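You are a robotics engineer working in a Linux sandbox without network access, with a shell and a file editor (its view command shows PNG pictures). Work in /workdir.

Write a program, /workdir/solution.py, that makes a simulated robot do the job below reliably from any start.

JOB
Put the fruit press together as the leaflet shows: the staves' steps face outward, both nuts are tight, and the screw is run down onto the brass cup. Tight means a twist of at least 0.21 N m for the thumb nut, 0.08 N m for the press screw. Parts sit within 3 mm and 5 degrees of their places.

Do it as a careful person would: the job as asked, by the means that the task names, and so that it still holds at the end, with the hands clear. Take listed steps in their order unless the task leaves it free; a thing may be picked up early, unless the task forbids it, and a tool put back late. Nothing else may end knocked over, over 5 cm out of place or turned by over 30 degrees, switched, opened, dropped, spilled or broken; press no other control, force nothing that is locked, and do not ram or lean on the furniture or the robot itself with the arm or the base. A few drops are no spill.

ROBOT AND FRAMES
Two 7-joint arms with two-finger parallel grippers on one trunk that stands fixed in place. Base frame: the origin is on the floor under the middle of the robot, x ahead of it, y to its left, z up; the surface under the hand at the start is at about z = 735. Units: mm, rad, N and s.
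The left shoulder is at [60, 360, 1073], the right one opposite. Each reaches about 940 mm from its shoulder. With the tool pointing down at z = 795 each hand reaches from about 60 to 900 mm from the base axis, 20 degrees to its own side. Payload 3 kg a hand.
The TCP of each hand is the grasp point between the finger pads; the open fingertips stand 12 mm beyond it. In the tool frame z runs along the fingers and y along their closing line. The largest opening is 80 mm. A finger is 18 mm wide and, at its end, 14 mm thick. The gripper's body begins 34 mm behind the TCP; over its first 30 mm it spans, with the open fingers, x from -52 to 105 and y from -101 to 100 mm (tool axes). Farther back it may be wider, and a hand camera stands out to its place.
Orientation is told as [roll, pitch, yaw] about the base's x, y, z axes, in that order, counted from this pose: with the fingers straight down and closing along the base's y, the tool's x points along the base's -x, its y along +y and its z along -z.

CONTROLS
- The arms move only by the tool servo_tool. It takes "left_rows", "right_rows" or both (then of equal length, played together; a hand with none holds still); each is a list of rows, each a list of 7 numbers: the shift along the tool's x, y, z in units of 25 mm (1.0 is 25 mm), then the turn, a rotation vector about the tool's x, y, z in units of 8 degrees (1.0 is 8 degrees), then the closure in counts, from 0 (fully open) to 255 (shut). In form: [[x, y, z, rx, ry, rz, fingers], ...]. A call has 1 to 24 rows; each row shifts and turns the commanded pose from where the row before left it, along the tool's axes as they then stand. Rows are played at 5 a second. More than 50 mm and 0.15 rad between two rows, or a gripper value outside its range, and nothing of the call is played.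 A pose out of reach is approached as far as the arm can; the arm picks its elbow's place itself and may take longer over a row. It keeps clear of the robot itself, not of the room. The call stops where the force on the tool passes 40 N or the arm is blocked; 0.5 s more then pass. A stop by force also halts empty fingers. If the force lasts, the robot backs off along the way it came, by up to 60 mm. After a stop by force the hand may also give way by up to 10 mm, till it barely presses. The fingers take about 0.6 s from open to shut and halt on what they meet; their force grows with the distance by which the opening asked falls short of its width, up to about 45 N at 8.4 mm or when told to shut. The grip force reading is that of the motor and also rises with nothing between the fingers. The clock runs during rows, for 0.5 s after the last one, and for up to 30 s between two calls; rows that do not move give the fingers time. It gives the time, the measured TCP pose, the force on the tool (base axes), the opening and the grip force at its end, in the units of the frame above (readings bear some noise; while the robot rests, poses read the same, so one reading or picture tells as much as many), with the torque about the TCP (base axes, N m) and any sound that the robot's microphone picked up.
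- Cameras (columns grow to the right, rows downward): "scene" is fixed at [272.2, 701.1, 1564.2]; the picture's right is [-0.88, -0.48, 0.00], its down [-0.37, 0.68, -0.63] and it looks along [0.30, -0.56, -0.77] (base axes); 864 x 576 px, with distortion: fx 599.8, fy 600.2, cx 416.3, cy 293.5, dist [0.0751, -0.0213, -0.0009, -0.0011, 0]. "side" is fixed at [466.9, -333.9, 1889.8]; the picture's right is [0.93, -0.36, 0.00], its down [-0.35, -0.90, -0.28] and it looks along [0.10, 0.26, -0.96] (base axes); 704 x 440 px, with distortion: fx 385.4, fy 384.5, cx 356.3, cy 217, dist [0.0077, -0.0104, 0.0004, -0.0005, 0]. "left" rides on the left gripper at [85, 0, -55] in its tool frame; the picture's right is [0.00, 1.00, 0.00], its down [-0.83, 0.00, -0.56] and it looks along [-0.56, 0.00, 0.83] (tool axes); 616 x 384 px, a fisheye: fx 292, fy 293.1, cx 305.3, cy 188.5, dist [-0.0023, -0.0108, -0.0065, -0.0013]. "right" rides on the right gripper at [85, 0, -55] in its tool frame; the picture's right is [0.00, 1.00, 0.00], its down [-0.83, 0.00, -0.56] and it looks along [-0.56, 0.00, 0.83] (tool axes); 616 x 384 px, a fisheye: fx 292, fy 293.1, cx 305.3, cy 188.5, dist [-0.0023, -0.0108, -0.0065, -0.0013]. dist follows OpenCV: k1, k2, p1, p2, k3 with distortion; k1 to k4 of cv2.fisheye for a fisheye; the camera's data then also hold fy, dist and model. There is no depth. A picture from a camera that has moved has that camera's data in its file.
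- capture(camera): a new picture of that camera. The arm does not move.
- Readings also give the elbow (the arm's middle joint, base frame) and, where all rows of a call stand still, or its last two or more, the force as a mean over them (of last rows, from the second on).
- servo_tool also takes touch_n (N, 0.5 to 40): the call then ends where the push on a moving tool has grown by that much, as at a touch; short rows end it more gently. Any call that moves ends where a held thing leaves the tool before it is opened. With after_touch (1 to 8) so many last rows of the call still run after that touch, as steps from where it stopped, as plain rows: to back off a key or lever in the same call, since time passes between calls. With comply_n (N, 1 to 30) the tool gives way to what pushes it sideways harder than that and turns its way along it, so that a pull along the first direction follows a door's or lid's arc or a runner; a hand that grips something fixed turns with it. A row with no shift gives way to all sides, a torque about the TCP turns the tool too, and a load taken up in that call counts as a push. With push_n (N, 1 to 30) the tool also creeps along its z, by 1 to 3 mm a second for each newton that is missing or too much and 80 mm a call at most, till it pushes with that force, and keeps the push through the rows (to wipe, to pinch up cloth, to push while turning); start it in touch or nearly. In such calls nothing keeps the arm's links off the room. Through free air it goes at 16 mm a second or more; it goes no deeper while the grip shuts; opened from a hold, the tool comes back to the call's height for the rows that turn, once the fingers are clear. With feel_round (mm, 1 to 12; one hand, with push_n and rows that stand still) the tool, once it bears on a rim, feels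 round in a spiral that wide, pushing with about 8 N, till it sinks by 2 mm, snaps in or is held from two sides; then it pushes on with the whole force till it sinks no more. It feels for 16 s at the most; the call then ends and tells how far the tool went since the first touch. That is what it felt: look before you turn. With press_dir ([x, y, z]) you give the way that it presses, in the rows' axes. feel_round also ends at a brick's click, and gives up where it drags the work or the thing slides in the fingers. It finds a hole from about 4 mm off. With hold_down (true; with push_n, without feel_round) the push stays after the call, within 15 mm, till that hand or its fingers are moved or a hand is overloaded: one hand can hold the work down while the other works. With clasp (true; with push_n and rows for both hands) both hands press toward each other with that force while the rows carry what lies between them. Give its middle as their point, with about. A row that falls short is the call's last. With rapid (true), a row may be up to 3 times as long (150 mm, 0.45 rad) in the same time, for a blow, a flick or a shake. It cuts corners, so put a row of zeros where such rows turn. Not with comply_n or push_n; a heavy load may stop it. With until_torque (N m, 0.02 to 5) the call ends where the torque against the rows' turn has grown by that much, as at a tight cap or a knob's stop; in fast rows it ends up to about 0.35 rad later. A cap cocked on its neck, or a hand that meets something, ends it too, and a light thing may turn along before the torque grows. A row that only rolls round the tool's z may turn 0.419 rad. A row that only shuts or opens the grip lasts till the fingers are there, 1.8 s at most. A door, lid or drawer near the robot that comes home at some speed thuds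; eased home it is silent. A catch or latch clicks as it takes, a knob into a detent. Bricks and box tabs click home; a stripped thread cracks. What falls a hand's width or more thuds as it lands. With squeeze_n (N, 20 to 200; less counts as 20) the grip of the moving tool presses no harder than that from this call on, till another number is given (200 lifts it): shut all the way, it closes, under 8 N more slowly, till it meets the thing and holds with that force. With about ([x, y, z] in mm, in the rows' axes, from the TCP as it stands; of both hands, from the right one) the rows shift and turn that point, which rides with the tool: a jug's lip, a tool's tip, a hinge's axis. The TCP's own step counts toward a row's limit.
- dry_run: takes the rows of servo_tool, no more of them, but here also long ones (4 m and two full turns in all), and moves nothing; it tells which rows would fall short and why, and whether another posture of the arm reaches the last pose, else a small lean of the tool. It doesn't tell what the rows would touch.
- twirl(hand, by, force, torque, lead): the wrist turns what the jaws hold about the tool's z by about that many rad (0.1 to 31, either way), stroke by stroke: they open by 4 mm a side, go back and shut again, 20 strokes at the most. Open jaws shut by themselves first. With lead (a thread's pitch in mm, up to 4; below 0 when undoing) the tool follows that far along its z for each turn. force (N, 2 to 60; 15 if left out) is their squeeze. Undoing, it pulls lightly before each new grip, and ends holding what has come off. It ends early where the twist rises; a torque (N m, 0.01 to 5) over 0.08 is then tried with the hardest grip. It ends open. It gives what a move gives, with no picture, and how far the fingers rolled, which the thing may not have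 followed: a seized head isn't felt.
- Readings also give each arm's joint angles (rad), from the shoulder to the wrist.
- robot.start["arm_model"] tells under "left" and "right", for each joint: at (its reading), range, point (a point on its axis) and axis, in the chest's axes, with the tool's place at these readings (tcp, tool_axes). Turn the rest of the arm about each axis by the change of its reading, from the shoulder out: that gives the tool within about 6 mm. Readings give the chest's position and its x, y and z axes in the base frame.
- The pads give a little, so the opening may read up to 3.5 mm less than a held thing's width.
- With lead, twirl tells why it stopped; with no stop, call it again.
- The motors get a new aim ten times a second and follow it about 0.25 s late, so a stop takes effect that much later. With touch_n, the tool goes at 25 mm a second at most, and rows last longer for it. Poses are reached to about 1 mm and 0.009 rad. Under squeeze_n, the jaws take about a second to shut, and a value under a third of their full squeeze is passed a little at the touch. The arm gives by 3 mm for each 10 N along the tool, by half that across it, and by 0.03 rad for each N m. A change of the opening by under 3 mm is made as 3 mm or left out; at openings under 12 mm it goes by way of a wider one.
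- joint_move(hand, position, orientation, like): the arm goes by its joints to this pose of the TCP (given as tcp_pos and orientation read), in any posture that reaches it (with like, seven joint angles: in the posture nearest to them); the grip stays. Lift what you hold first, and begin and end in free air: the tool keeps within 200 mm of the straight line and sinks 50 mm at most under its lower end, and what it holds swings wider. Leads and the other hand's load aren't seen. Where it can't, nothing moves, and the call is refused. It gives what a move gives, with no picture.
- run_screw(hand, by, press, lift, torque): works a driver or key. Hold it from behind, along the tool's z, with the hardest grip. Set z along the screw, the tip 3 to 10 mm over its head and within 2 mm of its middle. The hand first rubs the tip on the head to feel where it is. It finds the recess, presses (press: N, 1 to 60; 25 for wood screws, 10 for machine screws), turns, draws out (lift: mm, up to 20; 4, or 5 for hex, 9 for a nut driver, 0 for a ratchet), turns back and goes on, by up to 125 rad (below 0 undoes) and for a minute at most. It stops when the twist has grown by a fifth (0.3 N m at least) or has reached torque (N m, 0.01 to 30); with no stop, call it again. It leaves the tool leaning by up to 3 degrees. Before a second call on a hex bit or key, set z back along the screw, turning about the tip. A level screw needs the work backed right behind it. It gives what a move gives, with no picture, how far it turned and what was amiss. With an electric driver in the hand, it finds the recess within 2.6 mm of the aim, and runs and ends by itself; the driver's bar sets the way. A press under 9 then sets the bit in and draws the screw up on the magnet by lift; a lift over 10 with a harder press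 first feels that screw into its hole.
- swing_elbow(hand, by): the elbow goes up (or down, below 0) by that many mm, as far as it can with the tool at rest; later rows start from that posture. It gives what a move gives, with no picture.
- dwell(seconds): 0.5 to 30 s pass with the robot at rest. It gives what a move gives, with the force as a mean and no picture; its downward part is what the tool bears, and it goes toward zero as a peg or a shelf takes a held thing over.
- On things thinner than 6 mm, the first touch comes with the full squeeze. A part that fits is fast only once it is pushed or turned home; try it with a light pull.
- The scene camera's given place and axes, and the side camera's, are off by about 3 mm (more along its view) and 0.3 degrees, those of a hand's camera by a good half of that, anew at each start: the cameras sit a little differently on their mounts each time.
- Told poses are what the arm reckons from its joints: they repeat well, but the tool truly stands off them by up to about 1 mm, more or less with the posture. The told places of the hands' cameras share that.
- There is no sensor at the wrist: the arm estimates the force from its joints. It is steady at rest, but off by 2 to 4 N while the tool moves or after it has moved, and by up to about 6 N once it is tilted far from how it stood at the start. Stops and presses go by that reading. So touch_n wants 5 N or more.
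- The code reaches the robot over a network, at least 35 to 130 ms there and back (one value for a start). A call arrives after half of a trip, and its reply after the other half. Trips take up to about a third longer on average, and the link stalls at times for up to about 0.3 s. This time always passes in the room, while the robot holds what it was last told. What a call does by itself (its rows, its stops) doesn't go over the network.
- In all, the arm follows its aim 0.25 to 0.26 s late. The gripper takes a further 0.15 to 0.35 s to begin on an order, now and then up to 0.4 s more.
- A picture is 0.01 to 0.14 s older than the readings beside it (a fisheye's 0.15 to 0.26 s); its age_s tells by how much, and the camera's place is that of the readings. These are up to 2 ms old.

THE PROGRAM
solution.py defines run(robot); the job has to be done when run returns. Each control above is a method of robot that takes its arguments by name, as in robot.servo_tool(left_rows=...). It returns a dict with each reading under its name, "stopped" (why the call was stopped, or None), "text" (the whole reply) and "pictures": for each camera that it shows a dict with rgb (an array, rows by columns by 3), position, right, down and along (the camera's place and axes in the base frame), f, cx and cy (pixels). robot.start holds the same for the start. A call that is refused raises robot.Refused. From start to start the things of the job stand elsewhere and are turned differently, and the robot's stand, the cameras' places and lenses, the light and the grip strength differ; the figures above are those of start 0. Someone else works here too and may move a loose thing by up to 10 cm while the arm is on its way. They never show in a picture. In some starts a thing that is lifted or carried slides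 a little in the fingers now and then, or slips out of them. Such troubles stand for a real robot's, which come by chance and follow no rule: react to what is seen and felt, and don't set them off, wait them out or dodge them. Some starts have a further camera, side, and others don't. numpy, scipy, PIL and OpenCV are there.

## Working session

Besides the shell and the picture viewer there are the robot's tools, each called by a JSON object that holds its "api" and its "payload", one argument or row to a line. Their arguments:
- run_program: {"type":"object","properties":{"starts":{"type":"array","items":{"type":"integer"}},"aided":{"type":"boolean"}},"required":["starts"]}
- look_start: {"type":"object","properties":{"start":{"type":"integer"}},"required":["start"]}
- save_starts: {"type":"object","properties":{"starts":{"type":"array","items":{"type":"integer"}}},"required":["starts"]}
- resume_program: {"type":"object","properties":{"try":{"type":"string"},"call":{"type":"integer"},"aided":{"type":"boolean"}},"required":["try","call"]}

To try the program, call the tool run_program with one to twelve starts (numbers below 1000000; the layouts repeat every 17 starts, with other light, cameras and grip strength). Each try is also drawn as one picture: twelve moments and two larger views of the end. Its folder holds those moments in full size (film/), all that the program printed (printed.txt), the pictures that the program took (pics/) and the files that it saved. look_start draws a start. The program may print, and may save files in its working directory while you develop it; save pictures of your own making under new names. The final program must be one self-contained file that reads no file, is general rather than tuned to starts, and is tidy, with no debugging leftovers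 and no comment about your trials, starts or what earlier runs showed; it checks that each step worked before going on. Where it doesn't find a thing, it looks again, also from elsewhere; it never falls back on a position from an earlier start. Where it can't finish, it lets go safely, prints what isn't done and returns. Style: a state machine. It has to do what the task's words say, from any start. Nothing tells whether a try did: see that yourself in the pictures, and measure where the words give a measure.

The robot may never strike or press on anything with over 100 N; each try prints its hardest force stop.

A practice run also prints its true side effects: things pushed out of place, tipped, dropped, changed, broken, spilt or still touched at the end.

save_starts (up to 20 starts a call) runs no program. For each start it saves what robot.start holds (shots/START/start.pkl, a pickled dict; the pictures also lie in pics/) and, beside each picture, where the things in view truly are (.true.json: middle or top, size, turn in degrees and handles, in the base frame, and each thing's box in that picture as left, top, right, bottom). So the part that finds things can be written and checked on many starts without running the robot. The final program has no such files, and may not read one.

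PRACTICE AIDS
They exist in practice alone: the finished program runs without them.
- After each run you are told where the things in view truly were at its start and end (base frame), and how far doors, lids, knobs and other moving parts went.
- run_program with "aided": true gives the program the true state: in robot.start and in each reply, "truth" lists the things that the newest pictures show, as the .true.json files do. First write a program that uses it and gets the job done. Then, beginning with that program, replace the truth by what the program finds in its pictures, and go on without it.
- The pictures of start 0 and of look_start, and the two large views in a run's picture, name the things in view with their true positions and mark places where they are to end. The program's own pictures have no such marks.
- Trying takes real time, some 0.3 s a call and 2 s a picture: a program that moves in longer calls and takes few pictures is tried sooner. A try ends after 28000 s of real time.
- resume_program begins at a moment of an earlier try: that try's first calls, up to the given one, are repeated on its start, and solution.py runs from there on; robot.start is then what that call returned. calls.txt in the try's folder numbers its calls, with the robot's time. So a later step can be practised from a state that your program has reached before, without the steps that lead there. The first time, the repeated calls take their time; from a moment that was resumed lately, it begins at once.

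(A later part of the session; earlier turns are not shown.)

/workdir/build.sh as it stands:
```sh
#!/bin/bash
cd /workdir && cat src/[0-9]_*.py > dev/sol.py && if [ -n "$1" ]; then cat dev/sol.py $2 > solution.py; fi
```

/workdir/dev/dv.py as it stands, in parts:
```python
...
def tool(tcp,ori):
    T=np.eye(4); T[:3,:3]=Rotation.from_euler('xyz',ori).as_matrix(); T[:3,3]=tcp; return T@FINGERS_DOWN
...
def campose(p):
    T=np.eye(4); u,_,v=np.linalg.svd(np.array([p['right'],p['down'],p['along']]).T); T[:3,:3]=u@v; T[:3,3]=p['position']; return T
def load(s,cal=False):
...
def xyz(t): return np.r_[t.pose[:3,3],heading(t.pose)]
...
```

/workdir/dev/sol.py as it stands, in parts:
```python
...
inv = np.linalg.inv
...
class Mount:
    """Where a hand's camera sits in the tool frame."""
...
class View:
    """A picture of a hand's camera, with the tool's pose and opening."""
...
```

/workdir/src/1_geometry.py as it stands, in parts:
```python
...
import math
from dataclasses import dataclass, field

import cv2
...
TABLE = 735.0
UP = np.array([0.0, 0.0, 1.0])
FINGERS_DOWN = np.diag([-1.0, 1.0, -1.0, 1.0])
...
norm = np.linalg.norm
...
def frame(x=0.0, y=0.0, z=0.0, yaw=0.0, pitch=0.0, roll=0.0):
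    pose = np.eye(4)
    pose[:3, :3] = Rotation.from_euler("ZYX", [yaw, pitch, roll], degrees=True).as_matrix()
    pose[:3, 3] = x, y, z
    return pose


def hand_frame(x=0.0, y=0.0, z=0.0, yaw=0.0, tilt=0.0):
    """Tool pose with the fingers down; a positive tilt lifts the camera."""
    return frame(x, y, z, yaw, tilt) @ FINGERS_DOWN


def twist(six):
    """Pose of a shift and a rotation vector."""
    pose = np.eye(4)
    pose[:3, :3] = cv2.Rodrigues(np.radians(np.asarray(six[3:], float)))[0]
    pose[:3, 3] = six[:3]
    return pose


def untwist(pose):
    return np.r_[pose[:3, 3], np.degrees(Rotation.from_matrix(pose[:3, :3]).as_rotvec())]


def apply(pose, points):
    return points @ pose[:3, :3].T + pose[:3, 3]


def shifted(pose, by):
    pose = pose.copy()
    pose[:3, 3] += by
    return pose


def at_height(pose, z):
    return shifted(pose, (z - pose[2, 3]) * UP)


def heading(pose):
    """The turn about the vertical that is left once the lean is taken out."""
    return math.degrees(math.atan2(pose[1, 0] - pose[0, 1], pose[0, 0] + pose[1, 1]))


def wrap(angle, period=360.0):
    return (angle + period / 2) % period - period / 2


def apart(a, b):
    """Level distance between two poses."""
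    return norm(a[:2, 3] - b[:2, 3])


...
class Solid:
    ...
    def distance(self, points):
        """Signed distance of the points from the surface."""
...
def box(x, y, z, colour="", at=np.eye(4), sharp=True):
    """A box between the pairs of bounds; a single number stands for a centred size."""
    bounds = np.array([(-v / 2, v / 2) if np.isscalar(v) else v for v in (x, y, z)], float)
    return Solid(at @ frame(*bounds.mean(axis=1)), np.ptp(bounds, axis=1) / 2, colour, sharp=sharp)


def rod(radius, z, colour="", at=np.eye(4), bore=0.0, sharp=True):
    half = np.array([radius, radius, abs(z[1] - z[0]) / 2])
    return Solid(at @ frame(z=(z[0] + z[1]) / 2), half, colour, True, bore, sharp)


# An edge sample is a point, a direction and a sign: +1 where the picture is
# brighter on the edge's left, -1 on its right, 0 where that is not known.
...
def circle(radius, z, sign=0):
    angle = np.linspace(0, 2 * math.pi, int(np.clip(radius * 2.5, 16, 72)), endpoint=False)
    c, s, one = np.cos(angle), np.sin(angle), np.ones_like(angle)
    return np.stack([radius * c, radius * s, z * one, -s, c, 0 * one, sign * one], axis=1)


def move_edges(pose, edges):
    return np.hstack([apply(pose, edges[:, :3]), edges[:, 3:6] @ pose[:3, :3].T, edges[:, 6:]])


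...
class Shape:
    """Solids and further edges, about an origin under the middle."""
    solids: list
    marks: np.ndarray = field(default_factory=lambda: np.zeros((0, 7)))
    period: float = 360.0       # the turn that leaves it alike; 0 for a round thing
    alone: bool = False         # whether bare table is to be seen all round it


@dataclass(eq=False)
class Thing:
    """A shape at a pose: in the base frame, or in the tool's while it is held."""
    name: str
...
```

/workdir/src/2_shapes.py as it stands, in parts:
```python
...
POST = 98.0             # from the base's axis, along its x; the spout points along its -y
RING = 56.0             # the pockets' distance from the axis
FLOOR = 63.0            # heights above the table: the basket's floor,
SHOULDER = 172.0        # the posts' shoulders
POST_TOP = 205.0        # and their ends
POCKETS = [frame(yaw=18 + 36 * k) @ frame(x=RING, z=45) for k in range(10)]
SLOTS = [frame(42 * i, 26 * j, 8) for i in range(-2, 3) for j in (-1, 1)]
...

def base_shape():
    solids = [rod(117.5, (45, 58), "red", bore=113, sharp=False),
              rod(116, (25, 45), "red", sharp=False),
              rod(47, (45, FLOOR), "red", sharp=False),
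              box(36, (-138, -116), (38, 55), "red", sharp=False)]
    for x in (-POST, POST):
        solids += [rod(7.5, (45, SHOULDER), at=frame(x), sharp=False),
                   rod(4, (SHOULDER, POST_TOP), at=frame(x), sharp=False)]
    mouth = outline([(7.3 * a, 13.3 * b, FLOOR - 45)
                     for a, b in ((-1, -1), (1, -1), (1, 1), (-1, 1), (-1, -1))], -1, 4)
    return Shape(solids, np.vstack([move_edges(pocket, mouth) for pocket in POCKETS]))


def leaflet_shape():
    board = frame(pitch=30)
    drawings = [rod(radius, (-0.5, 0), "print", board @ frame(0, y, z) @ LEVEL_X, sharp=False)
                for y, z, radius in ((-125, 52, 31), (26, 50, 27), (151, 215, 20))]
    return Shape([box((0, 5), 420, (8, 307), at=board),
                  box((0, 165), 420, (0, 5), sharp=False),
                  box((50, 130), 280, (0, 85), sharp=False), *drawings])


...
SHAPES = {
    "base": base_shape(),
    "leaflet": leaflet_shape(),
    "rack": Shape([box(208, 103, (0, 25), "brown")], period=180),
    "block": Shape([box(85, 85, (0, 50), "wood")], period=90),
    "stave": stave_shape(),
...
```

```bash
cd /workdir; sed -n '/^def arms/,$p' solution.py; python3 - <<'E'
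import pickle,sys
sys.path.insert(0,'dev')
from dv import *
for s in (0,3,7,12):
    st=pickle.load(open(f'shots/{s}/start.pkl','rb'))
    print(s,list(st['pictures']),st['chest position'],st['chest axes'],st['left_tcp_pos'],st['right_tcp_pos'])
    for h in('left','right'):
        print('  ',untwist(inv(NOM)@inv(tool(st[h+'_tcp_pos'],st[h+'_orientation']))@campose(st['pictures'][h])))
print(st['arm_model']['left'])
c=pickle.load(open('dev/cal.pkl','rb')); print([ (round(o['bleft'][2,3],1),round(o['bright'][2,3],1)) for o in c.values()])
E
```

```text
def arms(robot,yl=None,yr=None):
    last=dict(robot.start); return Arm(robot,'left',last,yl),Arm(robot,'right',last,yr)
import pickle
def both(L,R,a,b):
    ra=L.seg(*a); rb=R.seg(*b); n=max(len(ra),len(rb))+2
    ra+=L.still(n-len(ra)); rb+=R.still(n-len(rb))
    for i in range(0,n,24): L.last.update(L.r.servo_tool(left_rows=ra[i:i+24],right_rows=rb[i:i+24]))
def run(robot):
    L,R=arms(robot); out=[]
    truth=robot.start['truth']
    def cap(A,tag):
        p=robot.capture(camera=A.h)['pictures'][A.h]
        out.append(dict(tag=tag,h=A.h,pic=p,tcp=A.last[A.h+'_tcp_pos'],ori=A.last[A.h+'_orientation'],w=A.last[A.h+'_gripper_width'],q=A.last[A.h+'_joint angles']))
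    for x,z,t,yl,yr in [(660,1110,10,430,-150),(440,1130,15,430,-150),(440,1130,15,150,-430),(660,1110,10,150,-430)]:
        both(L,R,([x,yl,z],ori(0,t),0),([x,yr,z],ori(0,t),0)); cap(L,'survey'); cap(R,'survey')
    b=[t for t in (truth['things'] if isinstance(truth,dict) else truth) if t['name']=='press base'][0]
    B=np.array([*b['centre'][:2],798.])-10.5*u(b['yaw']-90)
    both(L,R,([400,560,1130],ori(0),0),([400,-560,1130],ori(0),0))
    for A,s in((L,1),(R,-1)):
        S=np.array([60,360*s,0]); d=(B-S)*[1,1,0]; az=math.degrees(math.atan2(d[1],d[0]))
        for dy,t,w,back in [(0,0,0,90),(0,-20,0,210),(75,0,100,90),(-75,0,160,90),(-s*150,25,200,0)]:
            A.g=w; Rr=ori(az+dy,t)
            p=B-back*u(az)+Z*190
            if abs(dy)>50 and abs(dy)<100: p=p-60*u(az+dy)
            if abs(dy)>100: p=p-30*u(az)
            A.play(A.seg(p,Rr,az+dy)+A.still(3),tag=''); cap(A,'cal')
        A.g=0; A.move([400,560*s,1130],ori(0),0,tag=None)
    pickle.dump(dict(views=out,truth=truth,B=B),open('data.pkl','wb'))
0 ['scene', 'right', 'left', 'side'] [-0.0, 0.0, 1073.0] [[1.0, 0.0004, 0.0], [-0.0004, 1.0, 0.0], [0.0, 0.0, 1.0]] [513.9, 171.0, 1110.8] [459.7, -289.9, 1080.0]
   [ 0.07  1.19  0.2  -0.01 -0.07  0.05]
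   [-0.39  0.04  0.67  0.07 -0.06 -0.01]
3 ['scene', 'right', 'left', 'side'] [0.0, -0.1, 1072.9] [[1.0, 0.0, 0.0], [0.0, 1.0, 0.0], [0.0, 0.0, 1.0]] [564.9, 310.4, 1033.3] [528.9, -117.5, 1069.2]
   [ 1.1   0.67 -0.27 -0.06 -0.08 -0.03]
   [ 0.1  -0.    0.36 -0.04 -0.07  0.01]
7 ['scene', 'right', 'left', 'side'] [0.2, 0.0, 1073.0] [[1.0, 0.0004, 0.0], [-0.0004, 1.0, 0.0], [0.0, 0.0, 1.0]] [501.2, 436.5, 1113.5] [638.6, -117.2, 1101.4]
   [ 0.4   0.89  0.12 -0.08 -0.02 -0.03]
   [-0.3   0.19  0.61 -0.12 -0.   -0.07]
12 ['scene', 'right', 'left', 'side'] [-0.1, 0.1, 1073.2] [[1.0, 0.0004, 0.0], [-0.0004, 1.0, 0.0], [0.0, 0.0, 1.0]] [642.4, 276.8, 1085.7] [581.3, -292.8, 1047.6]
   [-1.   -0.27 -0.67 -0.11  0.06 -0.08]
   [-0.16 -0.38  0.19 -0.06  0.09 -0.05]
{'at': [0.0754, 0.11083, 0.06981, 1.89019, -0.00873, 1.14005, 0.14853], 'range': [[-2.86234, 2.86234], [-1.72788, 1.72788], [-2.86234, 2.86234], [0.10472, 3.03687], [-2.86234, 2.86234], [-0.57596, 3.12414], [-3.64774, 2.07694]], 'point': [[60.0, 360.0, 0.0], [60.0, 360.0, 0.0], [94.9, 357.4, 314.1], [176.0, 345.5, 305.0], [555.3, 289.4, 219.8], [555.3, 289.4, 219.8], [642.4, 276.4, 112.9]], 'axis': [[0.0, 0.0, -1.0], [0.0754, 0.9972, 0.0], [-0.1104, 0.0083, -0.9939], [0.1444, 0.9895, -0.0077], [-0.899, 0.1344, 0.4169], [0.1479, 0.989, 0.0001], [-0.0007, 0.0, 1.0]], 'slides': [False, False, False, False, False, False, False], 'tcp': [642.5, 276.4, 12.9], 'tool_axes': [[-1.0, 0.0, -0.0007], [0.0, 1.0, 0.0], [0.0007, 0.0, -1.0]]}
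[(np.float64(734.6), np.float64(735.1)), (np.float64(734.9), np.float64(733.9)), (np.float64(734.8), np.float64(734.6)), (np.float64(735.3), np.float64(734.6)), (np.float64(734.6), np.float64(735.2)), (np.float64(734.7), np.float64(734.7)), (np.float64(735.5), np.float64(734.8)), (np.float64(734.7), np.float64(735.4)), (np.float64(734.4), np.float64(735.2)), (np.float64(734.5), np.float64(735.5)), (np.float64(734.7), np.float64(735.0)), (np.float64(734.6), np.float64(733.7)), (np.float64(735.4), np.float64(734.7)), (np.float64(734.8), np.float64(735.1)), (np.float64(734.2), np.float64(735.0)), (np.float64(734.8), np.float64(734.5)), (np.float64(734.6), np.float64(734.9))]
```

```bash
cd /workdir; python3 - <<'E'
import re
p='src/2_shapes.py'; s=open(p).read()
old=s[s.index('def base_shape'):s.index('def leaflet_shape')]
new='''def base_shape():
    solids = [rod(117.7, (45, 60.9), "red", bore=113.7, sharp=False),
              rod(116, (25, 45), "red", sharp=False),
              rod(70, (45, FLOOR), "red", sharp=False),
              box(36, (-138, -116), (38, 55), "red", sharp=False)]
    for x in (-POST, POST):
        solids += [rod(7.2, (45, SHOULDER), at=frame(x)), rod(3.9, (SHOULDER, 204), at=frame(x))]
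    mouth = outline([(7.3 * a, 13.3 * b, FLOOR - 45)
                     for a, b in ((-1, -1), (1, -1), (1, 1), (-1, 1), (-1, -1))], -1, 4)
    marks = [move_edges(pocket, mouth) for pocket in POCKETS]
    return Shape(solids, np.vstack([*marks, circle(117.7, 60.9), circle(113.7, 60.9)]))


'''
s=s.replace(old,new)
s=s.replace('''FLOOR = 63.0            # heights above the table: the basket's floor,
SHOULDER = 172.0        # the posts' shoulders
POST_TOP = 205.0        # and their ends
''','''FLOOR = 63.0            # heights above the table: the basket's floor
SHOULDER = 172.0        # and the posts' shoulders
''')
open(p,'w').write(s)
p='src/1_geometry.py'; s=open(p).read()
s=s.replace('''    alone: bool = False         # whether bare table is to be seen all round it

''','''    alone: bool = False         # whether bare table is to be seen all round it

    def moved(self, pose):
        return Shape([solid.moved(pose) for solid in self.solids], move_edges(pose, self.marks))

''')
s=s.replace('''from dataclasses import dataclass, field
''','''from collections import Counter
from dataclasses import dataclass, field
from enum import Enum, auto
''')
s=s.replace('''# An edge sample is''','''def surface(solids, pitch):
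    """Points all over the solids, about so far apart."""
    points = []
    for solid in solids:
        axes = (np.linspace(-h, h, math.ceil(2 * h / pitch) + 1) for h in solid.half)
        grid = np.stack(np.meshgrid(*axes), axis=-1).reshape(-1, 3)
        grid = grid[(np.abs(grid) > solid.half - 1e-6).any(axis=1)]
        if solid.round:
            radius = norm(grid[:, :2], axis=1, keepdims=True) + 1e-9
            grid[:, :2] *= np.clip(radius, solid.bore, solid.half[0]) / radius
        points.append(apply(solid.pose, grid))
    return np.vstack(points)


# An edge sample is''')
open(p,'w').write(s)
E
cat > src/5_arms.py <<'E'
# ---------------------------------------------------------------- the arms

CAMERA = frame(85, 0, -55, pitch=-34.2) @ frame(yaw=90)
LINK_RADIUS = 48.0


def palm_points():
    """Points on the gripper's body and its camera, in the tool frame."""
    body = surface([box(40, 204, (-110, -34))], 8)
    body[:, 0] *= np.interp(body[:, 2], (-76, -36), (1.55, 1))
    return np.vstack([body, surface([box((-52, -30), 30, (-85, -45)), box((28, 90), 24, (-98, -68)),
                                     box(36, 24, (-28, 5), at=CAMERA)], 8)])


def finger_points(opening):
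    return surface([box(width, sorted((side * opening / 2, side * (opening / 2 + thick))), z)
                    for width, thick, z in ((18, 14, (-6, 12)), (20, 19, (-20, -6)),
                                            (20, 24, (-34, -20))) for side in (1, -1)], 5)


PALM = palm_points()


class Setback(Exception):
    """A step did not work."""


class Room:
    """The solids that a hand has to keep clear of."""

    def __init__(self, things):
        self.solids = [solid for thing in things for solid in thing.solids()]
        middles = np.array([s.pose[:3, 3] for s in self.solids]).reshape(-1, 3)
        halves = np.array([np.abs(s.pose[:3, :3]) @ s.half for s in self.solids]).reshape(-1, 3)
        self.low, self.high = middles - halves, middles + halves

    def gaps(self, points, within):
        """The distances from the points to those solids that may be so near."""
        beyond = np.maximum(points.min(axis=0) - self.high, self.low - points.max(axis=0))
        near = itertools.compress(self.solids, beyond.max(axis=1) < within)
        return np.array([solid.distance(points).min() for solid in near] + [within])


class Arm:
    """One arm: its readings, its camera, what it can reach and how it gets there."""
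    MARGIN = 18.0       # kept from all things on the way

    def __init__(self, robot, side, readings):
        self.robot, self.side, self.readings = robot, side, readings
        self.sign = 1 if side == "left" else -1
        self.shoulder = (np.array(robot.start["chest position"])
                         + robot.start["arm_model"][side]["point"][0])
        self.mount = Mount(CAMERA)
        self.closure = 0
        self.load = None        # what it holds, as a thing in the tool frame

    def reading(self, name):
        return self.readings[f"{self.side}_{name}"]

    @property
    def pose(self):
        roll, pitch, yaw = np.degrees(self.reading("orientation"))
        return frame(*self.reading("tcp_pos"), yaw, pitch, roll) @ FINGERS_DOWN

    @property
    def opening(self):
        return self.reading("gripper_width")

    @opening.setter
    def opening(self, width):
        """Takes effect with the next rows."""
        self.closure = int(np.clip(round(255 * (1 - width / 80)), 0, 255))

    def look(self):
        picture = self.robot.capture(camera=self.side)["pictures"][self.side]
        return View(picture, self.pose, self.mount, self.opening)

    # What it can reach

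    def azimuth(self, pose):
        x, y, _ = pose[:3, 3] - self.shoulder
        return math.degrees(math.atan2(y, x))

    def easy_yaw(self, pose):
        """The heading at which the wrist is midway between its stops."""
        return self.azimuth(pose) - 45 * self.sign

    def yaw(self, pose):
        """The tool's heading, counted so that the wrist never passes its stops."""
        return self.easy_yaw(pose) + wrap(heading(pose @ FINGERS_DOWN) - self.easy_yaw(pose))

    def links(self, pose):
        """Middles of the links behind the hand; the wrist's centre comes last."""
        along = pose[:3, 2]
        flange = pose[:3, 3] - 207 * along
        across = np.cross(along, self.shoulder - flange)
        across /= norm(across)
        wrist = flange + 88 * np.cross(across, along)
        return np.array([flange, flange + 35 * along, flange + 65 * along,
                         wrist - 50 * across, wrist + 50 * across, wrist])

    def strain(self, pose):
        """How near the pose is to the arm's limits; infinite beyond them."""
        links = self.links(pose) - self.shoulder
        near, far = norm(links[0, :2]), norm(links[-1])
        wound = abs(self.yaw(pose) - self.easy_yaw(pose))
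        if near < 245 or far > 708 or wound > 154:
            return math.inf
        return (max(0, 285 - near) / 20 + max(0, far - 650) / 15 + max(0, wound - 120) / 20
                + far / 1000 + wound / 200)

    def cost(self, pose, fingers, room):
        """How awkward it is to come down to the pose; infinite where that won't do."""
        strain = max(self.strain(pose), self.strain(shifted(pose, 110 * UP)))
        if strain == math.inf:
            return strain
        for points, radius, least, easy in ((fingers, 0, 1, 6), (PALM, 0, 3, 15),
                                            (None, LINK_RADIUS, 6, 25)):
            points = self.links(pose) if points is None else apply(pose, points)
            gaps = room.gaps(points, easy + radius) - radius
            if gaps.min() < least or points[:, 2].min() - radius < TABLE + least:
                return math.inf
            strain += 4 * (np.maximum(1 - gaps / easy, 0) ** 2).sum()
        return strain

    def above(self, pose, room, points=None):
        """The lowest pose straight over the given one that has the margin all round."""
        points = self.outline() if points is None else points
        while True:
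            placed = apply(pose, points)
            gap = min(room.gaps(placed, self.MARGIN).min(), placed[:, 2].min() - TABLE,
                      room.gaps(self.links(pose), self.MARGIN + LINK_RADIUS).min() - LINK_RADIUS)
            if gap >= self.MARGIN:
                return pose
            pose = shifted(pose, max(self.MARGIN - gap, 6) * UP)

    def outline(self):
        """Points on the hand and on what it holds."""
        opening = max(self.opening, 80 * (1 - self.closure / 255))
        load = [surface(self.load.solids(), 12)] if self.load else []
        return np.vstack([PALM[::2], finger_points(opening)[::3], *load])

    # How it gets there

    def between(self, start, end, step=45.0, turn=8.0):
        """The poses after the start up to the end, at most so many mm and degrees apart."""
        a, b = (np.r_[pose[:3, 3], self.yaw(pose),
                      untwist(frame(yaw=-self.yaw(pose)) @ pose @ FINGERS_DOWN)[3:]]
                for pose in (start, end))
        count = max(1, math.ceil(norm((b - a)[:3]) / step), math.ceil(norm((b - a)[3:]) / turn))
        return [frame(*p[:4]) @ twist([0, 0, 0, *p[4:]]) @ FINGERS_DOWN
                for p in np.linspace(a, b, count + 1)[1:]]

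    def route(self, goal, room):
        """Poses up from here, along the lowest arch over all in the way, and down to the goal."""
        track = [self.pose] + self.between(self.pose, goal, 25, 10)
        points = self.outline()
        heights = np.pad([self.above(pose, room, points)[2, 3] for pose in track], 1, "edge")
        lifts = heights - np.pad([pose[2, 3] for pose in track], 1, "edge")
        needed = np.where(lifts > 0, heights, 0)
        heights = np.max([needed[:-2], heights[1:-1], needed[2:]], axis=0)
        corners, at = [self.pose, at_height(track[0], heights[0])], 0
        while at < len(track) - 1:
            slopes = (heights[at + 1:] - heights[at] + 1) / np.arange(1, len(track) - at)
            at += len(slopes) - np.argmax(slopes[::-1] > slopes.max() - 1)
            corners.append(at_height(track[at], heights[at]))
        corners.append(goal)
        return [pose for a, b in zip(corners, corners[1:]) if not np.allclose(a, b, atol=1e-3)
                for pose in self.between(a, b) + [b]] + [goal]

    def rows(self, poses):
        steps = [untwist(inv(a) @ b) for a, b in zip([self.pose] + poses, poses)]
        return [(step / (25, 25, 25, 8, 8, 8)).round(5).tolist() + [self.closure] for step in steps]

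    def call(self, control, **arguments):
        """Run one of the robot's controls; returns why it was stopped, or None."""
        self.readings.update(getattr(self.robot, control)(**arguments))
        return self.readings["stopped"]

    def play(self, poses, **options):
        rows = self.rows(poses)
        for first in range(0, len(rows), 24):
            if self.call("servo_tool", **{f"{self.side}_rows": rows[first:first + 24]}, **options):
                break
        return self.readings["stopped"]

    def move(self, goal, step=45.0, **options):
        """Go straight to the goal and come to rest; returns why it was stopped, or None."""
        return self.play(self.between(self.pose, goal, step) + [goal], **options)

    def travel(self, goal, room):
        for _ in range(2):
            if not self.play(self.route(goal, room)):
                return
            self.check_load()
        raise Setback(f"the {self.side} arm was stopped on its way")

    def lower(self, goal, touch, step=5.0):
        """Go to the goal, but only till the tool bears on something; returns how far it is left."""
        for _ in range(4):
            height = self.pose[2, 3]
            stopped = self.move(goal, step, touch_n=touch)
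            self.check_load()
            left = self.pose[2, 3] - goal[2, 3]
            if not stopped or left < 1 or height - self.pose[2, 3] < 1.5:
                break
        return left

    def grip(self, width):
        self.opening = width
        self.play([self.pose])

    def press(self, poses, force, **options):
        """Play the poses while pushing straight down."""
        down = (-UP @ self.pose[:3, :3]).round(4).tolist()
        return self.play(poses, push_n=force, press_dir=down, **options)

    def check_load(self):
        if self.load and self.opening < 3:
            raise Setback(f"the {self.load.name} has slipped out of the fingers")


def move_together(arms, goals):
    """Both hands go to their goals at once, high above the table."""
    rows = [arm.rows(arm.between(arm.pose, goal)) for arm, goal in zip(arms, goals)]
    count = max(map(len, rows)) + 2
    rows = [own + [[0] * 6 + [arm.closure]] * (count - len(own)) for arm, own in zip(arms, rows)]
    for first in range(0, count, 24):
        if arms[0].call("servo_tool", **{f"{arm.side}_rows": own[first:first + 24]
                                         for arm, own in zip(arms, rows)}):
            break


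E
cat > src/6_plans.py <<'E'
# ---------------------------------------------------------------- the leaflet's steps

def pinch(x, y, floor, yaw, tilt):
    """A grip whose pads cover the point x, y and whose tips come down to the floor's height."""
    angle = math.radians(abs(tilt))
    height = floor + 6 * math.cos(angle) + 9 * math.sin(angle)
    return hand_frame(x, y, height, yaw, tilt) @ frame(z=-6)


def tilted(x, y, floor, yaw=0, cost=0.0, tilts=(0, 10, -10, 20, -20, 30, -30), weight=1.0):
    return [(cost + weight * (tilt / 20) ** 2, pinch(x, y, floor, yaw, tilt)) for tilt in tilts]


def hoop_grips(radius):
    grips = []
    for tilt, yaw in itertools.product((0, 10, 20, 30, 38), (0, 180)):
        angle = math.radians(tilt)
        reach = radius + 1.5 + 9 * math.cos(angle) + 6 * math.sin(angle)
        grips += tilted(reach, 0, 2, yaw, yaw / 180, [-tilt if yaw else tilt], 0.5)
    return grips


@dataclass
class Step:
    """One kind of part and where it goes."""
    name: str
    host: str           # the thing that takes it
    seats: list         # its poses in the host's frame
    depth: float        # how far above its seat it begins to go in
    width: float        # of the place where it is held
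    grips: list         # pairs of a cost and the tool's pose in the part's frame


STEPS = [
    Step("stave", "base", POCKETS, 18, 8,
         [grip for yaw in (90, -90) for y in (0, -3.5, 3.5)
          for grip in tilted(-3, y, 83.5, yaw, abs(y) / 7, (0, 10, -10, 20, -20, 30))]),
    Step("wide hoop", "base", [frame(z=FLOOR, yaw=90)], 82, 9.8, hoop_grips(68.8)),
    Step("narrow hoop", "base", [frame(z=127, yaw=90)], 18, 9.8, hoop_grips(62.8)),
    Step("plate", "base", [frame(z=FLOOR)], 82, 27.2, tilted(0, 0, 53)),
    Step("cup", "plate", [frame(z=59.5)], 12.5, 35.6, tilted(0, 0, 2)),
    Step("beam", "base", [frame(z=SHOULDER)], 32, 29.8,
         [grip for x in (0, -25, 25, -50, 50) for grip in tilted(x, 0, 6, 0, (x / 30) ** 2)]),
    Step("nut", "base", [frame(x, z=198.5) for x in (-POST, POST)], 6, 30.5,
         tilted(0, 0, 2, weight=4)),
    Step("screw", "beam", [frame(z=-11, yaw=yaw) for yaw in [0]], 36.5, 23.4,
         tilted(0, 0, 99, weight=8)),
]
PLAY = 16.0     # how much wider than a part the fingers open


@dataclass
class Plan:
    """Which arm takes which part where, and how it holds it."""
    arm: Arm
    part: Thing
    grip: np.ndarray    # the tool's pose in the part's frame
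    seat: np.ndarray    # the part's pose to be, in the host's frame
    key: tuple          # names the choice of arm and grip


def make_plan(step, parts, host, seats, things, arms, penalty):
    """The easiest move among those that bring all the parts to all the seats; None if none does.

    The penalty is a function of the arm and the grip's number.
    """
    period = SHAPES[step.name].period or 15
    turns = [frame(yaw=yaw) for yaw in np.arange(0, 360, period)]
    fingers = finger_points(step.width + PLAY)
    options = list(itertools.product(arms, range(len(step.grips))))

    def costs(pose, room):
        return [[arm.cost(pose @ turn @ step.grips[number][1], fingers, room) for turn in turns]
                for arm, number in options]

    picks = np.array([costs(part.pose, Room([t for t in things if t is not part]))
                      for part in parts])
    room = Room([thing for thing in things if len(parts) > 1 or thing is not parts[0]])
    puts = np.array([costs(host.pose @ seat, room) for seat in seats])
    own = [step.grips[number][0] + penalty(arm, number) for arm, number in options]
    total = picks.min(axis=2)[:, None] + puts.min(axis=2)[None] + own
    best = total.min(axis=2)
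    i, j = min(zip(*linear_sum_assignment(np.minimum(best, 1000))), key=lambda pair: best[pair])
    if best[i, j] == math.inf:
        return None
    k = np.argmin(total[i, j])
    arm, number = options[k]
    parts[i].pose = parts[i].pose @ turns[np.argmin(picks[i, k])]
    return Plan(arm, parts[i], step.grips[number][1], seats[j] @ turns[np.argmin(puts[j, k])],
                (arm.side, number))


E
./build.sh; cat > dev/p1.py <<'E'
from dv import *
import sys
F={}
for k in '01': F.update(pickle.load(open(f'found{k}.pkl','rb')))
class R: start=pickle.load(open('/workdir/shots/0/start.pkl','rb'))
arms=[Arm(R,h,dict(R.start)) for h in('left','right')]
print(untwist(inv(NOM)@CAMERA),len(PALM),len(finger_points(24)))
for s in sorted(F):
    W=[Thing(n,SHAPES[n],p) for n,p in F[s]]; N={t.name:t for t in W}; t0=time.time(); txt=[]; last=None
    r=N['rack']
    for t in W:
        if t.name=='stave' and abs(wrap(heading(t.pose)-180))>90: t.pose=t.pose@frame(yaw=180)
    for st in STEPS:
        parts=[t for t in W if t.name==st.name]; seats=list(st.seats); d=''; worst=0
        while parts:
            p=make_plan(st,parts,N[st.host],seats,W,arms,lambda a,n:1.0*(a is not last))
            if p is None:
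                d+=' NONE%d'%len(parts)
                for t,se in zip(parts,seats): t.pose=N[st.host].pose@se
                break
            f=finger_points(st.width+PLAY); rm=Room([t for t in W if t is not p.part])
            c=(p.arm.cost(p.part.pose@p.grip,f,rm),p.arm.cost(N[st.host].pose@p.seat@p.grip,f,rm)); worst=max(worst,*c)
            tl=math.degrees(math.asin(p.grip[2,0]))
            d+=p.arm.side[0]+('%d'%round(tl) if abs(tl)>1 else ''); last=p.arm
            p.part.pose=N[st.host].pose@p.seat; parts.remove(p.part); seats=[x for x in seats if apart(x,p.seat)>1]
        txt.append('%s %s/%.0f'%(st.name[:3],d,worst))
    print(s%17,' | '.join(txt),'%.0fs'%(time.time()-t0))
E
cd dev && python3 p1.py
```

```text
[ 0. -0.  0. -0. -0. -0.] 1228 520
0 sta lll-10l-10l10rrr-10r20l10/4 | wid l-30/3 | nar l-20/1 | pla r/2 | cup r10/4 | bea r-10/2 | nut rr/1 | scr r/1 7s
1 sta rrr-10r10r10r20r20r-10r NONE1/3 | wid r20/1 | nar l-10/1 | pla r/1 | cup r/2 | bea r20/6 | nut rr/1 | scr r/1 6s
2 sta rrr10rr-10r-20ll-20l-20 NONE1/3 | wid l20/3 | nar l-10/1 | pla r/2 | cup r/3 | bea r/1 | nut rr-10/1 | scr r/1 6s
3 sta ll-10l10l-20l20l-20r-10 NONE3/7 | wid l20/1 | nar l-10/1 | pla l-10/2 | cup l-10/3 | bea r-10/2 | nut rr-10/5 | scr r-10/4 5s
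4 sta lll-10l10rl-10l10lll20/3 | wid l20/1 | nar l-10/1 | pla l/2 | cup r-20/9 | bea r10/2 | nut rr-10/1 | scr r/1 7s
5 sta rr-10r10r10ll-10l10rr-10l20/7 | wid l20/1 | nar l10/1 | pla r/1 | cup r/2 | bea r/1 | nut rr/1 | scr r/1 7s
6 sta lll10l-10l20r-10r10r20l-20 NONE1/4 | wid l20/1 | nar l10/1 | pla r/2 | cup  NONE1/0 | bea r/4 | nut rr/3 | scr r/1 6s
7 sta llll-10l10l10ll20l-10l20/2 | wid l20/1 | nar l-10/1 | pla l/2 | cup r/3 | bea r/1 | nut rr10/1 | scr r/1 8s
8 sta rrr-10r10r10l-10r20r-10r30 NONE1/3 | wid l20/1 | nar l-10/1 | pla r/2 | cup r-10/3 | bea r10/1 | nut rr/1 | scr r/1 6s
9 sta lll-10l10l-10ll20ll10l20/4 | wid l20/1 | nar l-10/1 | pla l/2 | cup r10/2 | bea r/5 | nut rr/1 | scr r/1 7s
10 sta lll-10l10l10l20l-10lll20/3 | wid l20/1 | nar l-10/1 | pla l/2 | cup  NONE1/0 | bea r-10/2 | nut rl/1 | scr r/3 6s
11 sta lll-10l10l10l20l-10lll20/3 | wid l20/1 | nar l10/1 | pla l/2 | cup r10/2 | bea r-20/1 | nut rr/1 | scr r/1 7s
12 sta rrr-10r-10r-20l10l-20r20r-20 NONE1/3 | wid r20/3 | nar l-30/2 | pla r/2 | cup r/3 | bea  NONE1/0 | nut rr/1 | scr r/1 6s
13 sta lll-10l10l-10l10rll10l20/3 | wid l20/1 | nar l-10/1 | pla l/2 | cup r10/2 | bea r/1 | nut rr/1 | scr r/1 7s
14 sta ll-10l10l-20l20r-10r10l10l-10 NONE1/4 | wid l20/1 | nar l-10/1 | pla r/2 | cup r10/2 | bea r-10/1 | nut rr/1 | scr r/1 6s
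15 sta lll-10l10l-10l10rr20l20 NONE1/3 | wid l20/1 | nar l10/1 | pla l/2 | cup r10/2 | bea r-20/1 | nut rr10/1 | scr r/1 5s
16 sta lll-10l10l-10rr-10r20l20 NONE1/3 | wid l20/1 | nar l10/1 | pla r/2 | cup r10/2 | bea r/1 | nut rr/1 | scr r/1 5s
```

```bash
cd /workdir/dev; cat > p2.py <<'E'
from dv import *
import sys
F={}
for k in '01': F.update(pickle.load(open(f'found{k}.pkl','rb')))
class R: start=pickle.load(open('/workdir/shots/0/start.pkl','rb'))
arms=[Arm(R,h,dict(R.start)) for h in('left','right')]
def why(a,pose,f,rm):
    l=a.links(pose)-a.shoulder
    return '%s far%.0f near%.0f w%.0f f%.0f p%.0f l%.0f'%(a.side[0],norm(l[-1]),norm(l[0,:2]),abs(a.yaw(pose)-a.easy_yaw(pose)),rm.gaps(apply(pose,f),9).min(),rm.gaps(apply(pose,PALM),20).min(),rm.gaps(a.links(pose),80).min()-48)
def world(s):
    W=[Thing(n,SHAPES[n],p) for n,p in F[s+17]]
    for t in W:
        if t.name=='stave' and abs(wrap(heading(t.pose)-180))>90: t.pose=t.pose@frame(yaw=180)
    return W,{t.name:t for t in W}
if __name__=='__main__':
  for s in (1,2,3,6,8,12,14,15,16):
    W,N=world(s); st=STEPS[0]; f=finger_points(24); print(s,'base',xyz(N['base']),'rack',xyz(N['rack']),'leaf',xyz(N['leaflet']))
    o=''
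    for t in W:
        if t.name=='stave':
            rm=Room([x for x in W if x is not t]); o+=' '+'/'.join(str(sum(a.cost(t.pose@g,f,rm)<99 for c,g in st.grips)) for a in arms)
    o+='  | '; rm=Room(W)
    for se in st.seats: o+=' '+'/'.join(str(sum(a.cost(N['base'].pose@se@g,f,rm)<99 for c,g in st.grips)) for a in arms)
    print('   ',o)
  for s,n in ((6,'cup'),(10,'cup'),(12,'beam')):
    W,N=world(s); print(s,n,xyz(N[n]),[(t.name,xyz(t).round()) for t in W if apart(t.pose,N[n].pose)<(230 if n=='cup' else 400) and t.name!='stave'])
E
python3 p2.py
```

```text
1 base [ 633.73 -189.22  735.    -91.52] rack [590.63   4.86 735.    -0.19] leaf [ 822.57 -142.25  735.    -11.73]
     18/18 18/18 12/15 18/18 12/15 18/18 9/3 15/12 12/15 18/15  |  0/15 0/6 1/36 3/18 0/15 15/15 18/12 11/18 14/18 13/15
2 base [666.57 -66.12 735.   -10.03] rack [586.79 149.59 735.     0.8 ] leaf [ 817.88 -170.9   735.     -2.23]
     18/18 18/17 18/18 18/15 18/15 18/12 18/12 34/9 18/9 36/5  |  6/15 15/18 27/33 18/15 15/9 6/9 9/18 21/36 12/18 0/6
3 base [725.79  -6.54 735.   -90.74] rack [629.34 221.74 735.   178.36] leaf [894.82 -67.95 735.     3.88]
     36/0 23/0 36/0 36/3 36/3 36/6 36/6 36/9 36/9 36/12  |  0/2 0/0 3/6 0/0 0/0 15/15 18/12 18/18 12/18 15/15
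6 base [639.97 -98.99 735.   -92.09] rack [670.8  139.07 735.   173.  ] leaf [914.68 -20.6  735.     6.52]
     36/0 36/3 36/2 36/6 36/6 25/1 36/9 35/12 36/12 36/15  |  0/15 0/6 9/18 0/18 6/15 15/15 18/12 18/18 18/18 15/15
8 base [ 629.57 -152.34  735.    -91.11] rack [588.54  46.91 735.   177.96] leaf [ 835.68 -166.92  735.      3.43]
     18/12 13/15 17/9 10/3 18/18 13/16 18/18 13/16 18/18 18/18  |  0/15 0/6 6/19 6/18 4/15 15/15 18/12 14/18 15/18 15/15
12 base [ 652.95 -169.55  735.    168.97] rack [655.65  99.12 735.   177.09] leaf [ 908.06 -110.58  735.      2.26]
     36/1 18/6 36/6 18/9 36/9 18/14 18/12 18/18 18/15 18/18  |  0/15 3/18 9/36 0/18 0/6 3/15 12/18 21/36 15/18 15/9
14 base [658.74 -93.57 735.   -86.85] rack [664.81  98.67 735.     1.18] leaf [ 873.67 -121.32  735.     -3.18]
     12/15 18/15 12/10 17/6 9/0 16/2 12/6 18/6 12/0 18/0  |  0/15 0/5 6/21 6/18 6/15 15/15 18/12 15/18 18/18 15/15
15 base [447.6  -50.7  735.   -89.59] rack [467.09 150.5  735.     3.52] leaf [671.01   8.09 735.    -0.06]
     13/16 18/18 11/3 17/12 12/15 18/18 14/17 18/16 18/18 18/14  |  15/15 18/6 18/18 18/18 15/15 15/15 18/18 18/18 18/18 15/15
16 base [593.31 -85.26 735.   -87.94] rack [524.16 125.81 735.     1.2 ] leaf [ 783.46 -116.68  735.     -2.76]
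     18/18 18/18 16/18 18/18 16/18 18/18 13/6 18/13 13/3 18/11  |  12/15 18/6 13/18 11/18 12/15 15/15 18/12 18/18 18/18 15/15
6 cup [ 852.51 -144.33  735.      0.  ] [('base', array([640., -99., 735., -92.])), ('leaflet', array([915., -21., 735.,   7.])), ('cup', array([ 853., -144.,  735.,    0.]))]
10 cup [821.97  19.   735.     0.  ] [('base', array([649.,  68., 735., -89.])), ('leaflet', array([885., 126., 735.,   0.])), ('cup', array([822.,  19., 735.,   0.]))]
12 beam [ 839.49 -214.51  735.     96.36] [('base', array([ 653., -170.,  735.,  169.])), ('leaflet', array([ 908., -111.,  735.,    2.])), ('rack', array([656.,  99., 735., 177.])), ('screw', array([ 589., -373.,  735.,   99.])), ('block', array([ 588., -372.,  735.,   99.])), ('beam', array([ 839., -215.,  735.,   96.])), ('cup', array([ 471., -130.,  735.,    0.])), ('nut', array([ 463., -284.,  735.,   -2.])), ('nut', array([ 485., -389.,  735.,   -2.]))]
```

```bash
cd /workdir; cat > dev/t1.py <<'E'
def run(robot):
    rd=dict(robot.start); L,R=[Arm(robot,h,rd) for h in('left','right')]
    def dry(a,poses):
        r=robot.dry_run(**{a.side+'_rows':a.rows(poses)}); return r
    def at(d,z,w,az=0,t=0): return hand_frame(60+d*math.cos(math.radians(az)),360+d*math.sin(math.radians(az)),z,az-45+w,t)
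    L.move(at(600,1000,0)); L.move(at(700,875,0))
    r=dry(L,[at(d,875,0) for d in range(770,830,5)]); print({k:v for k,v in r.items() if k!='text'}); print(r['text'])
    def rep(tag,g):
        e=untwist(inv(g)@L.pose); print(tag,e.round(1),L.reading('joint angles'),L.reading('elbow'),L.readings['stopped'],rd['time'])
    for d in (780,790,795,800,805,810):
        g=at(d,875,0); L.move(g); rep(d,g)
    for d,sg in ((600,1),(600,-1),(760,1)):
        L.move(at(d,875,0)); L.move(at(d,875,sg*140))
        print(dry(L,[at(d,875,sg*w) for w in range(145,230,5)])['text'][:400])
        for w in (160,170,180,190,200):
            g=at(d,875,sg*w); p=L.pose; s=untwist(inv(p)@g); L.play([p@twist(s*k/3) for k in (1,2,3,3)]); rep((d,sg*w),g)
        g=at(d,875,sg*140); p=L.pose; s=untwist(inv(p)@g); L.play([p@twist(s*k/9) for k in range(1,10)])
E
./build.sh 1 dev/t1.py
```

```text
(no output)
```

{"api": "run_program", "payload": {
  "starts": [0]
}}

```text
start 0: the program ran to its end; ended at 64 s after 36 calls; force stops 0; side effects: none; picture: runs/015_start0/film.png
truly, at the start (base frame, mm): press base middle [581.0, -112.0, 837.0], turned 177.0 degrees; stave middle [487.0, 129.0, 793.0], turned -93.0 degrees; stave middle [485.0, 78.0, 793.0], turned -93.0 degrees; stave middle [529.0, 127.0, 793.0], turned -93.0 degrees; stave middle [527.0, 76.0, 793.0], turned -93.0 degrees; stave middle [571.0, 125.0, 793.0], turned -93.0 degrees; stave middle [568.0, 74.0, 793.0], turned -93.0 degrees; stave middle [613.0, 123.0, 793.0], turned -93.0 degrees; stave middle [610.0, 72.0, 793.0], turned -93.0 degrees; stave middle [655.0, 121.0, 793.0], turned -93.0 degrees; stave middle [652.0, 69.0, 793.0], turned -93.0 degrees; wide hoop middle [578.0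, 395.0, 743.0], turned 106.0 degrees; narrow hoop middle [853.0, 285.0, 743.0], turned 122.0 degrees; pressing plate middle [505.0, -325.0, 771.0], turned -95.0 degrees; thrust cup middle [610.0, -289.0, 743.0], turned -116.0 degrees; press beam middle [754.0, -402.0, 748.0], turned -72.0 degrees
truly, at the end (base frame, mm): press base middle [581.0, -112.0, 837.0], turned 177.0 degrees; stave middle [487.0, 129.0, 793.0], turned -93.0 degrees; stave middle [485.0, 78.0, 793.0], turned -93.0 degrees; stave middle [529.0, 127.0, 793.0], turned -93.0 degrees; stave middle [527.0, 76.0, 793.0], turned -93.0 degrees; stave middle [571.0, 125.0, 793.0], turned -93.0 degrees; stave middle [568.0, 74.0, 793.0], turned -93.0 degrees; stave middle [613.0, 123.0, 793.0], turned -93.0 degrees; stave middle [610.0, 72.0, 793.0], turned -93.0 degrees; stave middle [655.0, 121.0, 793.0], turned -93.0 degrees; stave middle [652.0, 69.0, 793.0], turned -93.0 degrees; wide hoop middle [578.0, 395.0, 743.0], turned 106.0 degrees; narrow hoop middle [853.0, 285.0, 743.0], turned 122.0 degrees; pressing plate middle [505.0, -325.0, 771.0], turned -95.0 degrees; thrust cup middle [610.0, -289.0, 743.0], turned -116.0 degrees; press beam middle [754.0, -402.0, 748.0], turned -72.0 degrees
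813] [386.1, 361.0, 1063.2] None 10.6
left hand would fall short: row 14, 15, 16, 17 (row 14: joint 7 at its end (1 is at the shoulder); short by 0.0 mm and 0.052 rad; another posture of the arm reaches the last pose)
(600, 160) [ 0.3  0.   0.  -0.1 -0.1  0. ] [0.538, 0.497, -0.555, 2.016, 0.384, 0.733, 1.754] [265.0, 289.1, 1317.0] None 19.1
(600, 170) [ 0.2  0.1 -0.1 -0.2 -0.1  0.3] [0.564, 0.504, -0.583, 2.016, 0.408, 0.738, 1.908] [265.1, 284.9, 1316.0] None 20.6
(600, 180) [-0.3  0.   0.2  0.2  0.1 -0.3] [0.63, 0.527, -0.653, 2.018, 0.466, 0.742, 2.054] [263.9, 273.0, 1313.0] None 21.9
(600, 190) [-0.   0.5 -0.3  0.  -0.1  0.2] [0.859, 0.661, -0.911, 1.991, 0.707, 0.843, 2.075] [262.0, 226.0, 1291.1] None 23.4
(600, 200) [ 0.5 -0.5 -0.7 -0.2  0.1  0. ] [1.068, 0.953, -1.21, 1.951, 1.059, 1.07, 2.072] [259.8, 157.1, 1232.0] None 24.8
left hand would fall short: row 14, 15, 16, 17 (row 14: joint 7 at its end (1 is at the shoulder); short by 0.0 mm and 0.052 rad; another posture of the arm reaches the last pose)
(600, -160) [ 0.3  0.3  0.  -0.4  0.  -0.2] [0.138, 0.429, -0.141, 2.028, 0.101, 0.693, -3.644] [264.9, 343.0, 1326.1] None 37.5
(600, -170) [-0.5  0.6 -0.2  0.2  0.1  0.1] [-0.237, 0.433, 0.244, 2.037, -0.162, 0.686, -3.644] [263.8, 389.0, 1325.9] None 39.0
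(600, -180) [ 0.1 -0.5  0.2  0.2  0.1  0. ] [-0.593, 0.515, 0.613, 2.018, -0.436, 0.737, -3.639] [263.9, 439.9, 1315.0] None 40.4
(600, -190) [ 0.3  0.1 -0.4 -0.2 -0.3  0. ] [-0.864, 0.672, 0.923, 1.984, -0.721, 0.857, -3.639] [262.9, 496.9, 1289.1] None 41.8
(600, -200) [-0.1  0.3  0.   0.1  0.2  0. ] [-1.075, 0.956, 1.213, 1.957, -1.061, 1.065, -3.644] [259.2, 565.1, 1232.0] None 43.2
left hand would fall short: row 11, 12, 13, 14, 15, 16, 17 (row 11: joint 7 at its end (1 is at the shoulder); short by 0.0 mm and 0.087 rad; another posture of the arm reaches the last pose)
(760, 160) [ 0.4 -0.   0.1  0.1  0.1  0. ] [-0.122, 0.908, 0.185, 1.203, -0.168, 1.044, 2.084] [359.0, 380.9, 1203.1] None 56.0
(760, 170) [-0.2  0.1  0.7 -0.1  0.2  0.2] [0.168, 0.918, -0.257, 1.197, 0.239, 1.054, 2.068] [359.2, 330.0, 1201.0] None 57.4
(760, 180) [0.6 0.4 0.  0.2 0.  0.3] [0.445, 1.045, -0.721, 1.171, 0.674, 1.152, 2.068] [358.0, 277.9, 1178.2] None 58.8
(760, 190) [ 0.3 -0.1 -0.1 -0.2 -0.1  1.2] [0.651, 1.426, -1.386, 1.114, 1.36, 1.475, 2.072] [360.1, 233.1, 1103.1] None 60.3
(760, 200) [ 0.3  0.1 -0.6 -0.1 -0.  10.7] [0.663, 1.497, -1.491, 1.114, 1.471, 1.534, 2.072] [359.2, 231.1, 1089.8] None 61.1
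```

```bash
cd /workdir; head -12 runs/015_start0/printed.txt | cut -c1-700
```

```text
{'stopped': None, 'left hand would fall short': 'row 10, 11, 12 (row 10: the arm is stretched; short by 7.0 mm and 0.0 rad; no clear posture reaches the last pose from here; it does with the tool turned by [0.0, -0.524, 0.0] rad about the base axes)', 'pictures': {}}
left hand would fall short: row 10, 11, 12 (row 10: the arm is stretched; short by 7.0 mm and 0.0 rad; no clear posture reaches the last pose from here; it does with the tool turned by [0.0, -0.524, 0.0] rad about the base axes)
780 [-1.2 -0.4 -1.2  0.1 -0.  -0. ] [0.037, 1.002, -0.061, 1.014, 0.058, 1.127, -0.806] [371.0, 354.1, 1174.0] None 5.1
790 [ 1.2  0.4  0.4  0.   0.  -0. ] [0.03, 1.058, -0.059, 0.916, 0.058, 1.169, -0.806] [375.9, 356.0, 1156.0] None 6.1
795 [ 0.5 -0.9 -0.1  0.   0.  -0. ] [0.03, 1.094, -0.059, 0.85, 0.056, 1.199, -0.803] [379.0, 356.1, 1144.8] None 7.1
800 [-0.7  0.8  0.5  0.   0.  -0. ] [0.024, 1.159, -0.058, 0.733, 0.056, 1.251, -0.801] [382.9, 357.1, 1124.0] None 8.1
805 [ 0.  -0.4 -0.6  0.   0.  -0. ] [0.021, 1.215, -0.056, 0.628, 0.056, 1.3, -0.799] [384.9, 358.1, 1105.9] None 9.1
810 [ 1.7 -0.6  0.1 -0.4 -0.2  0.3] [0.031, 1.347, -0.141, 0.389, 0.138, 1.4, -0.813] [386.1, 361.0, 1063.2] None 10.6
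left hand would fall short: row 14, 15, 16, 17 (row 14: joint 7 at its end (1 is at the shoulder); short by 0.0 mm and 0.052 rad; another posture of the arm reaches the last pose)
(600, 160) [ 0.3  0.   0.  -0.1 -0.1  0. ] [0.538, 0.497, -0.555, 2.016, 0.384, 0.733, 1.754] [265.0, 289.1, 1317.0] None 19.1
(600, 170) [ 0.2  0.1 -0.1 -0.2 -0.1  0.3] [0.564, 0.504, -0.583, 2.016, 0.408, 0.738, 1.908] [265.1, 284.9, 1316.0] None 20.6
(600, 180) [-0.3  0.   0.2  0.2  0.1 -0.3] [0.63, 0.527, -0.653, 2.018, 0.466, 0.742, 2.054] [263.9, 273.0, 1313.0] None 21.9
```

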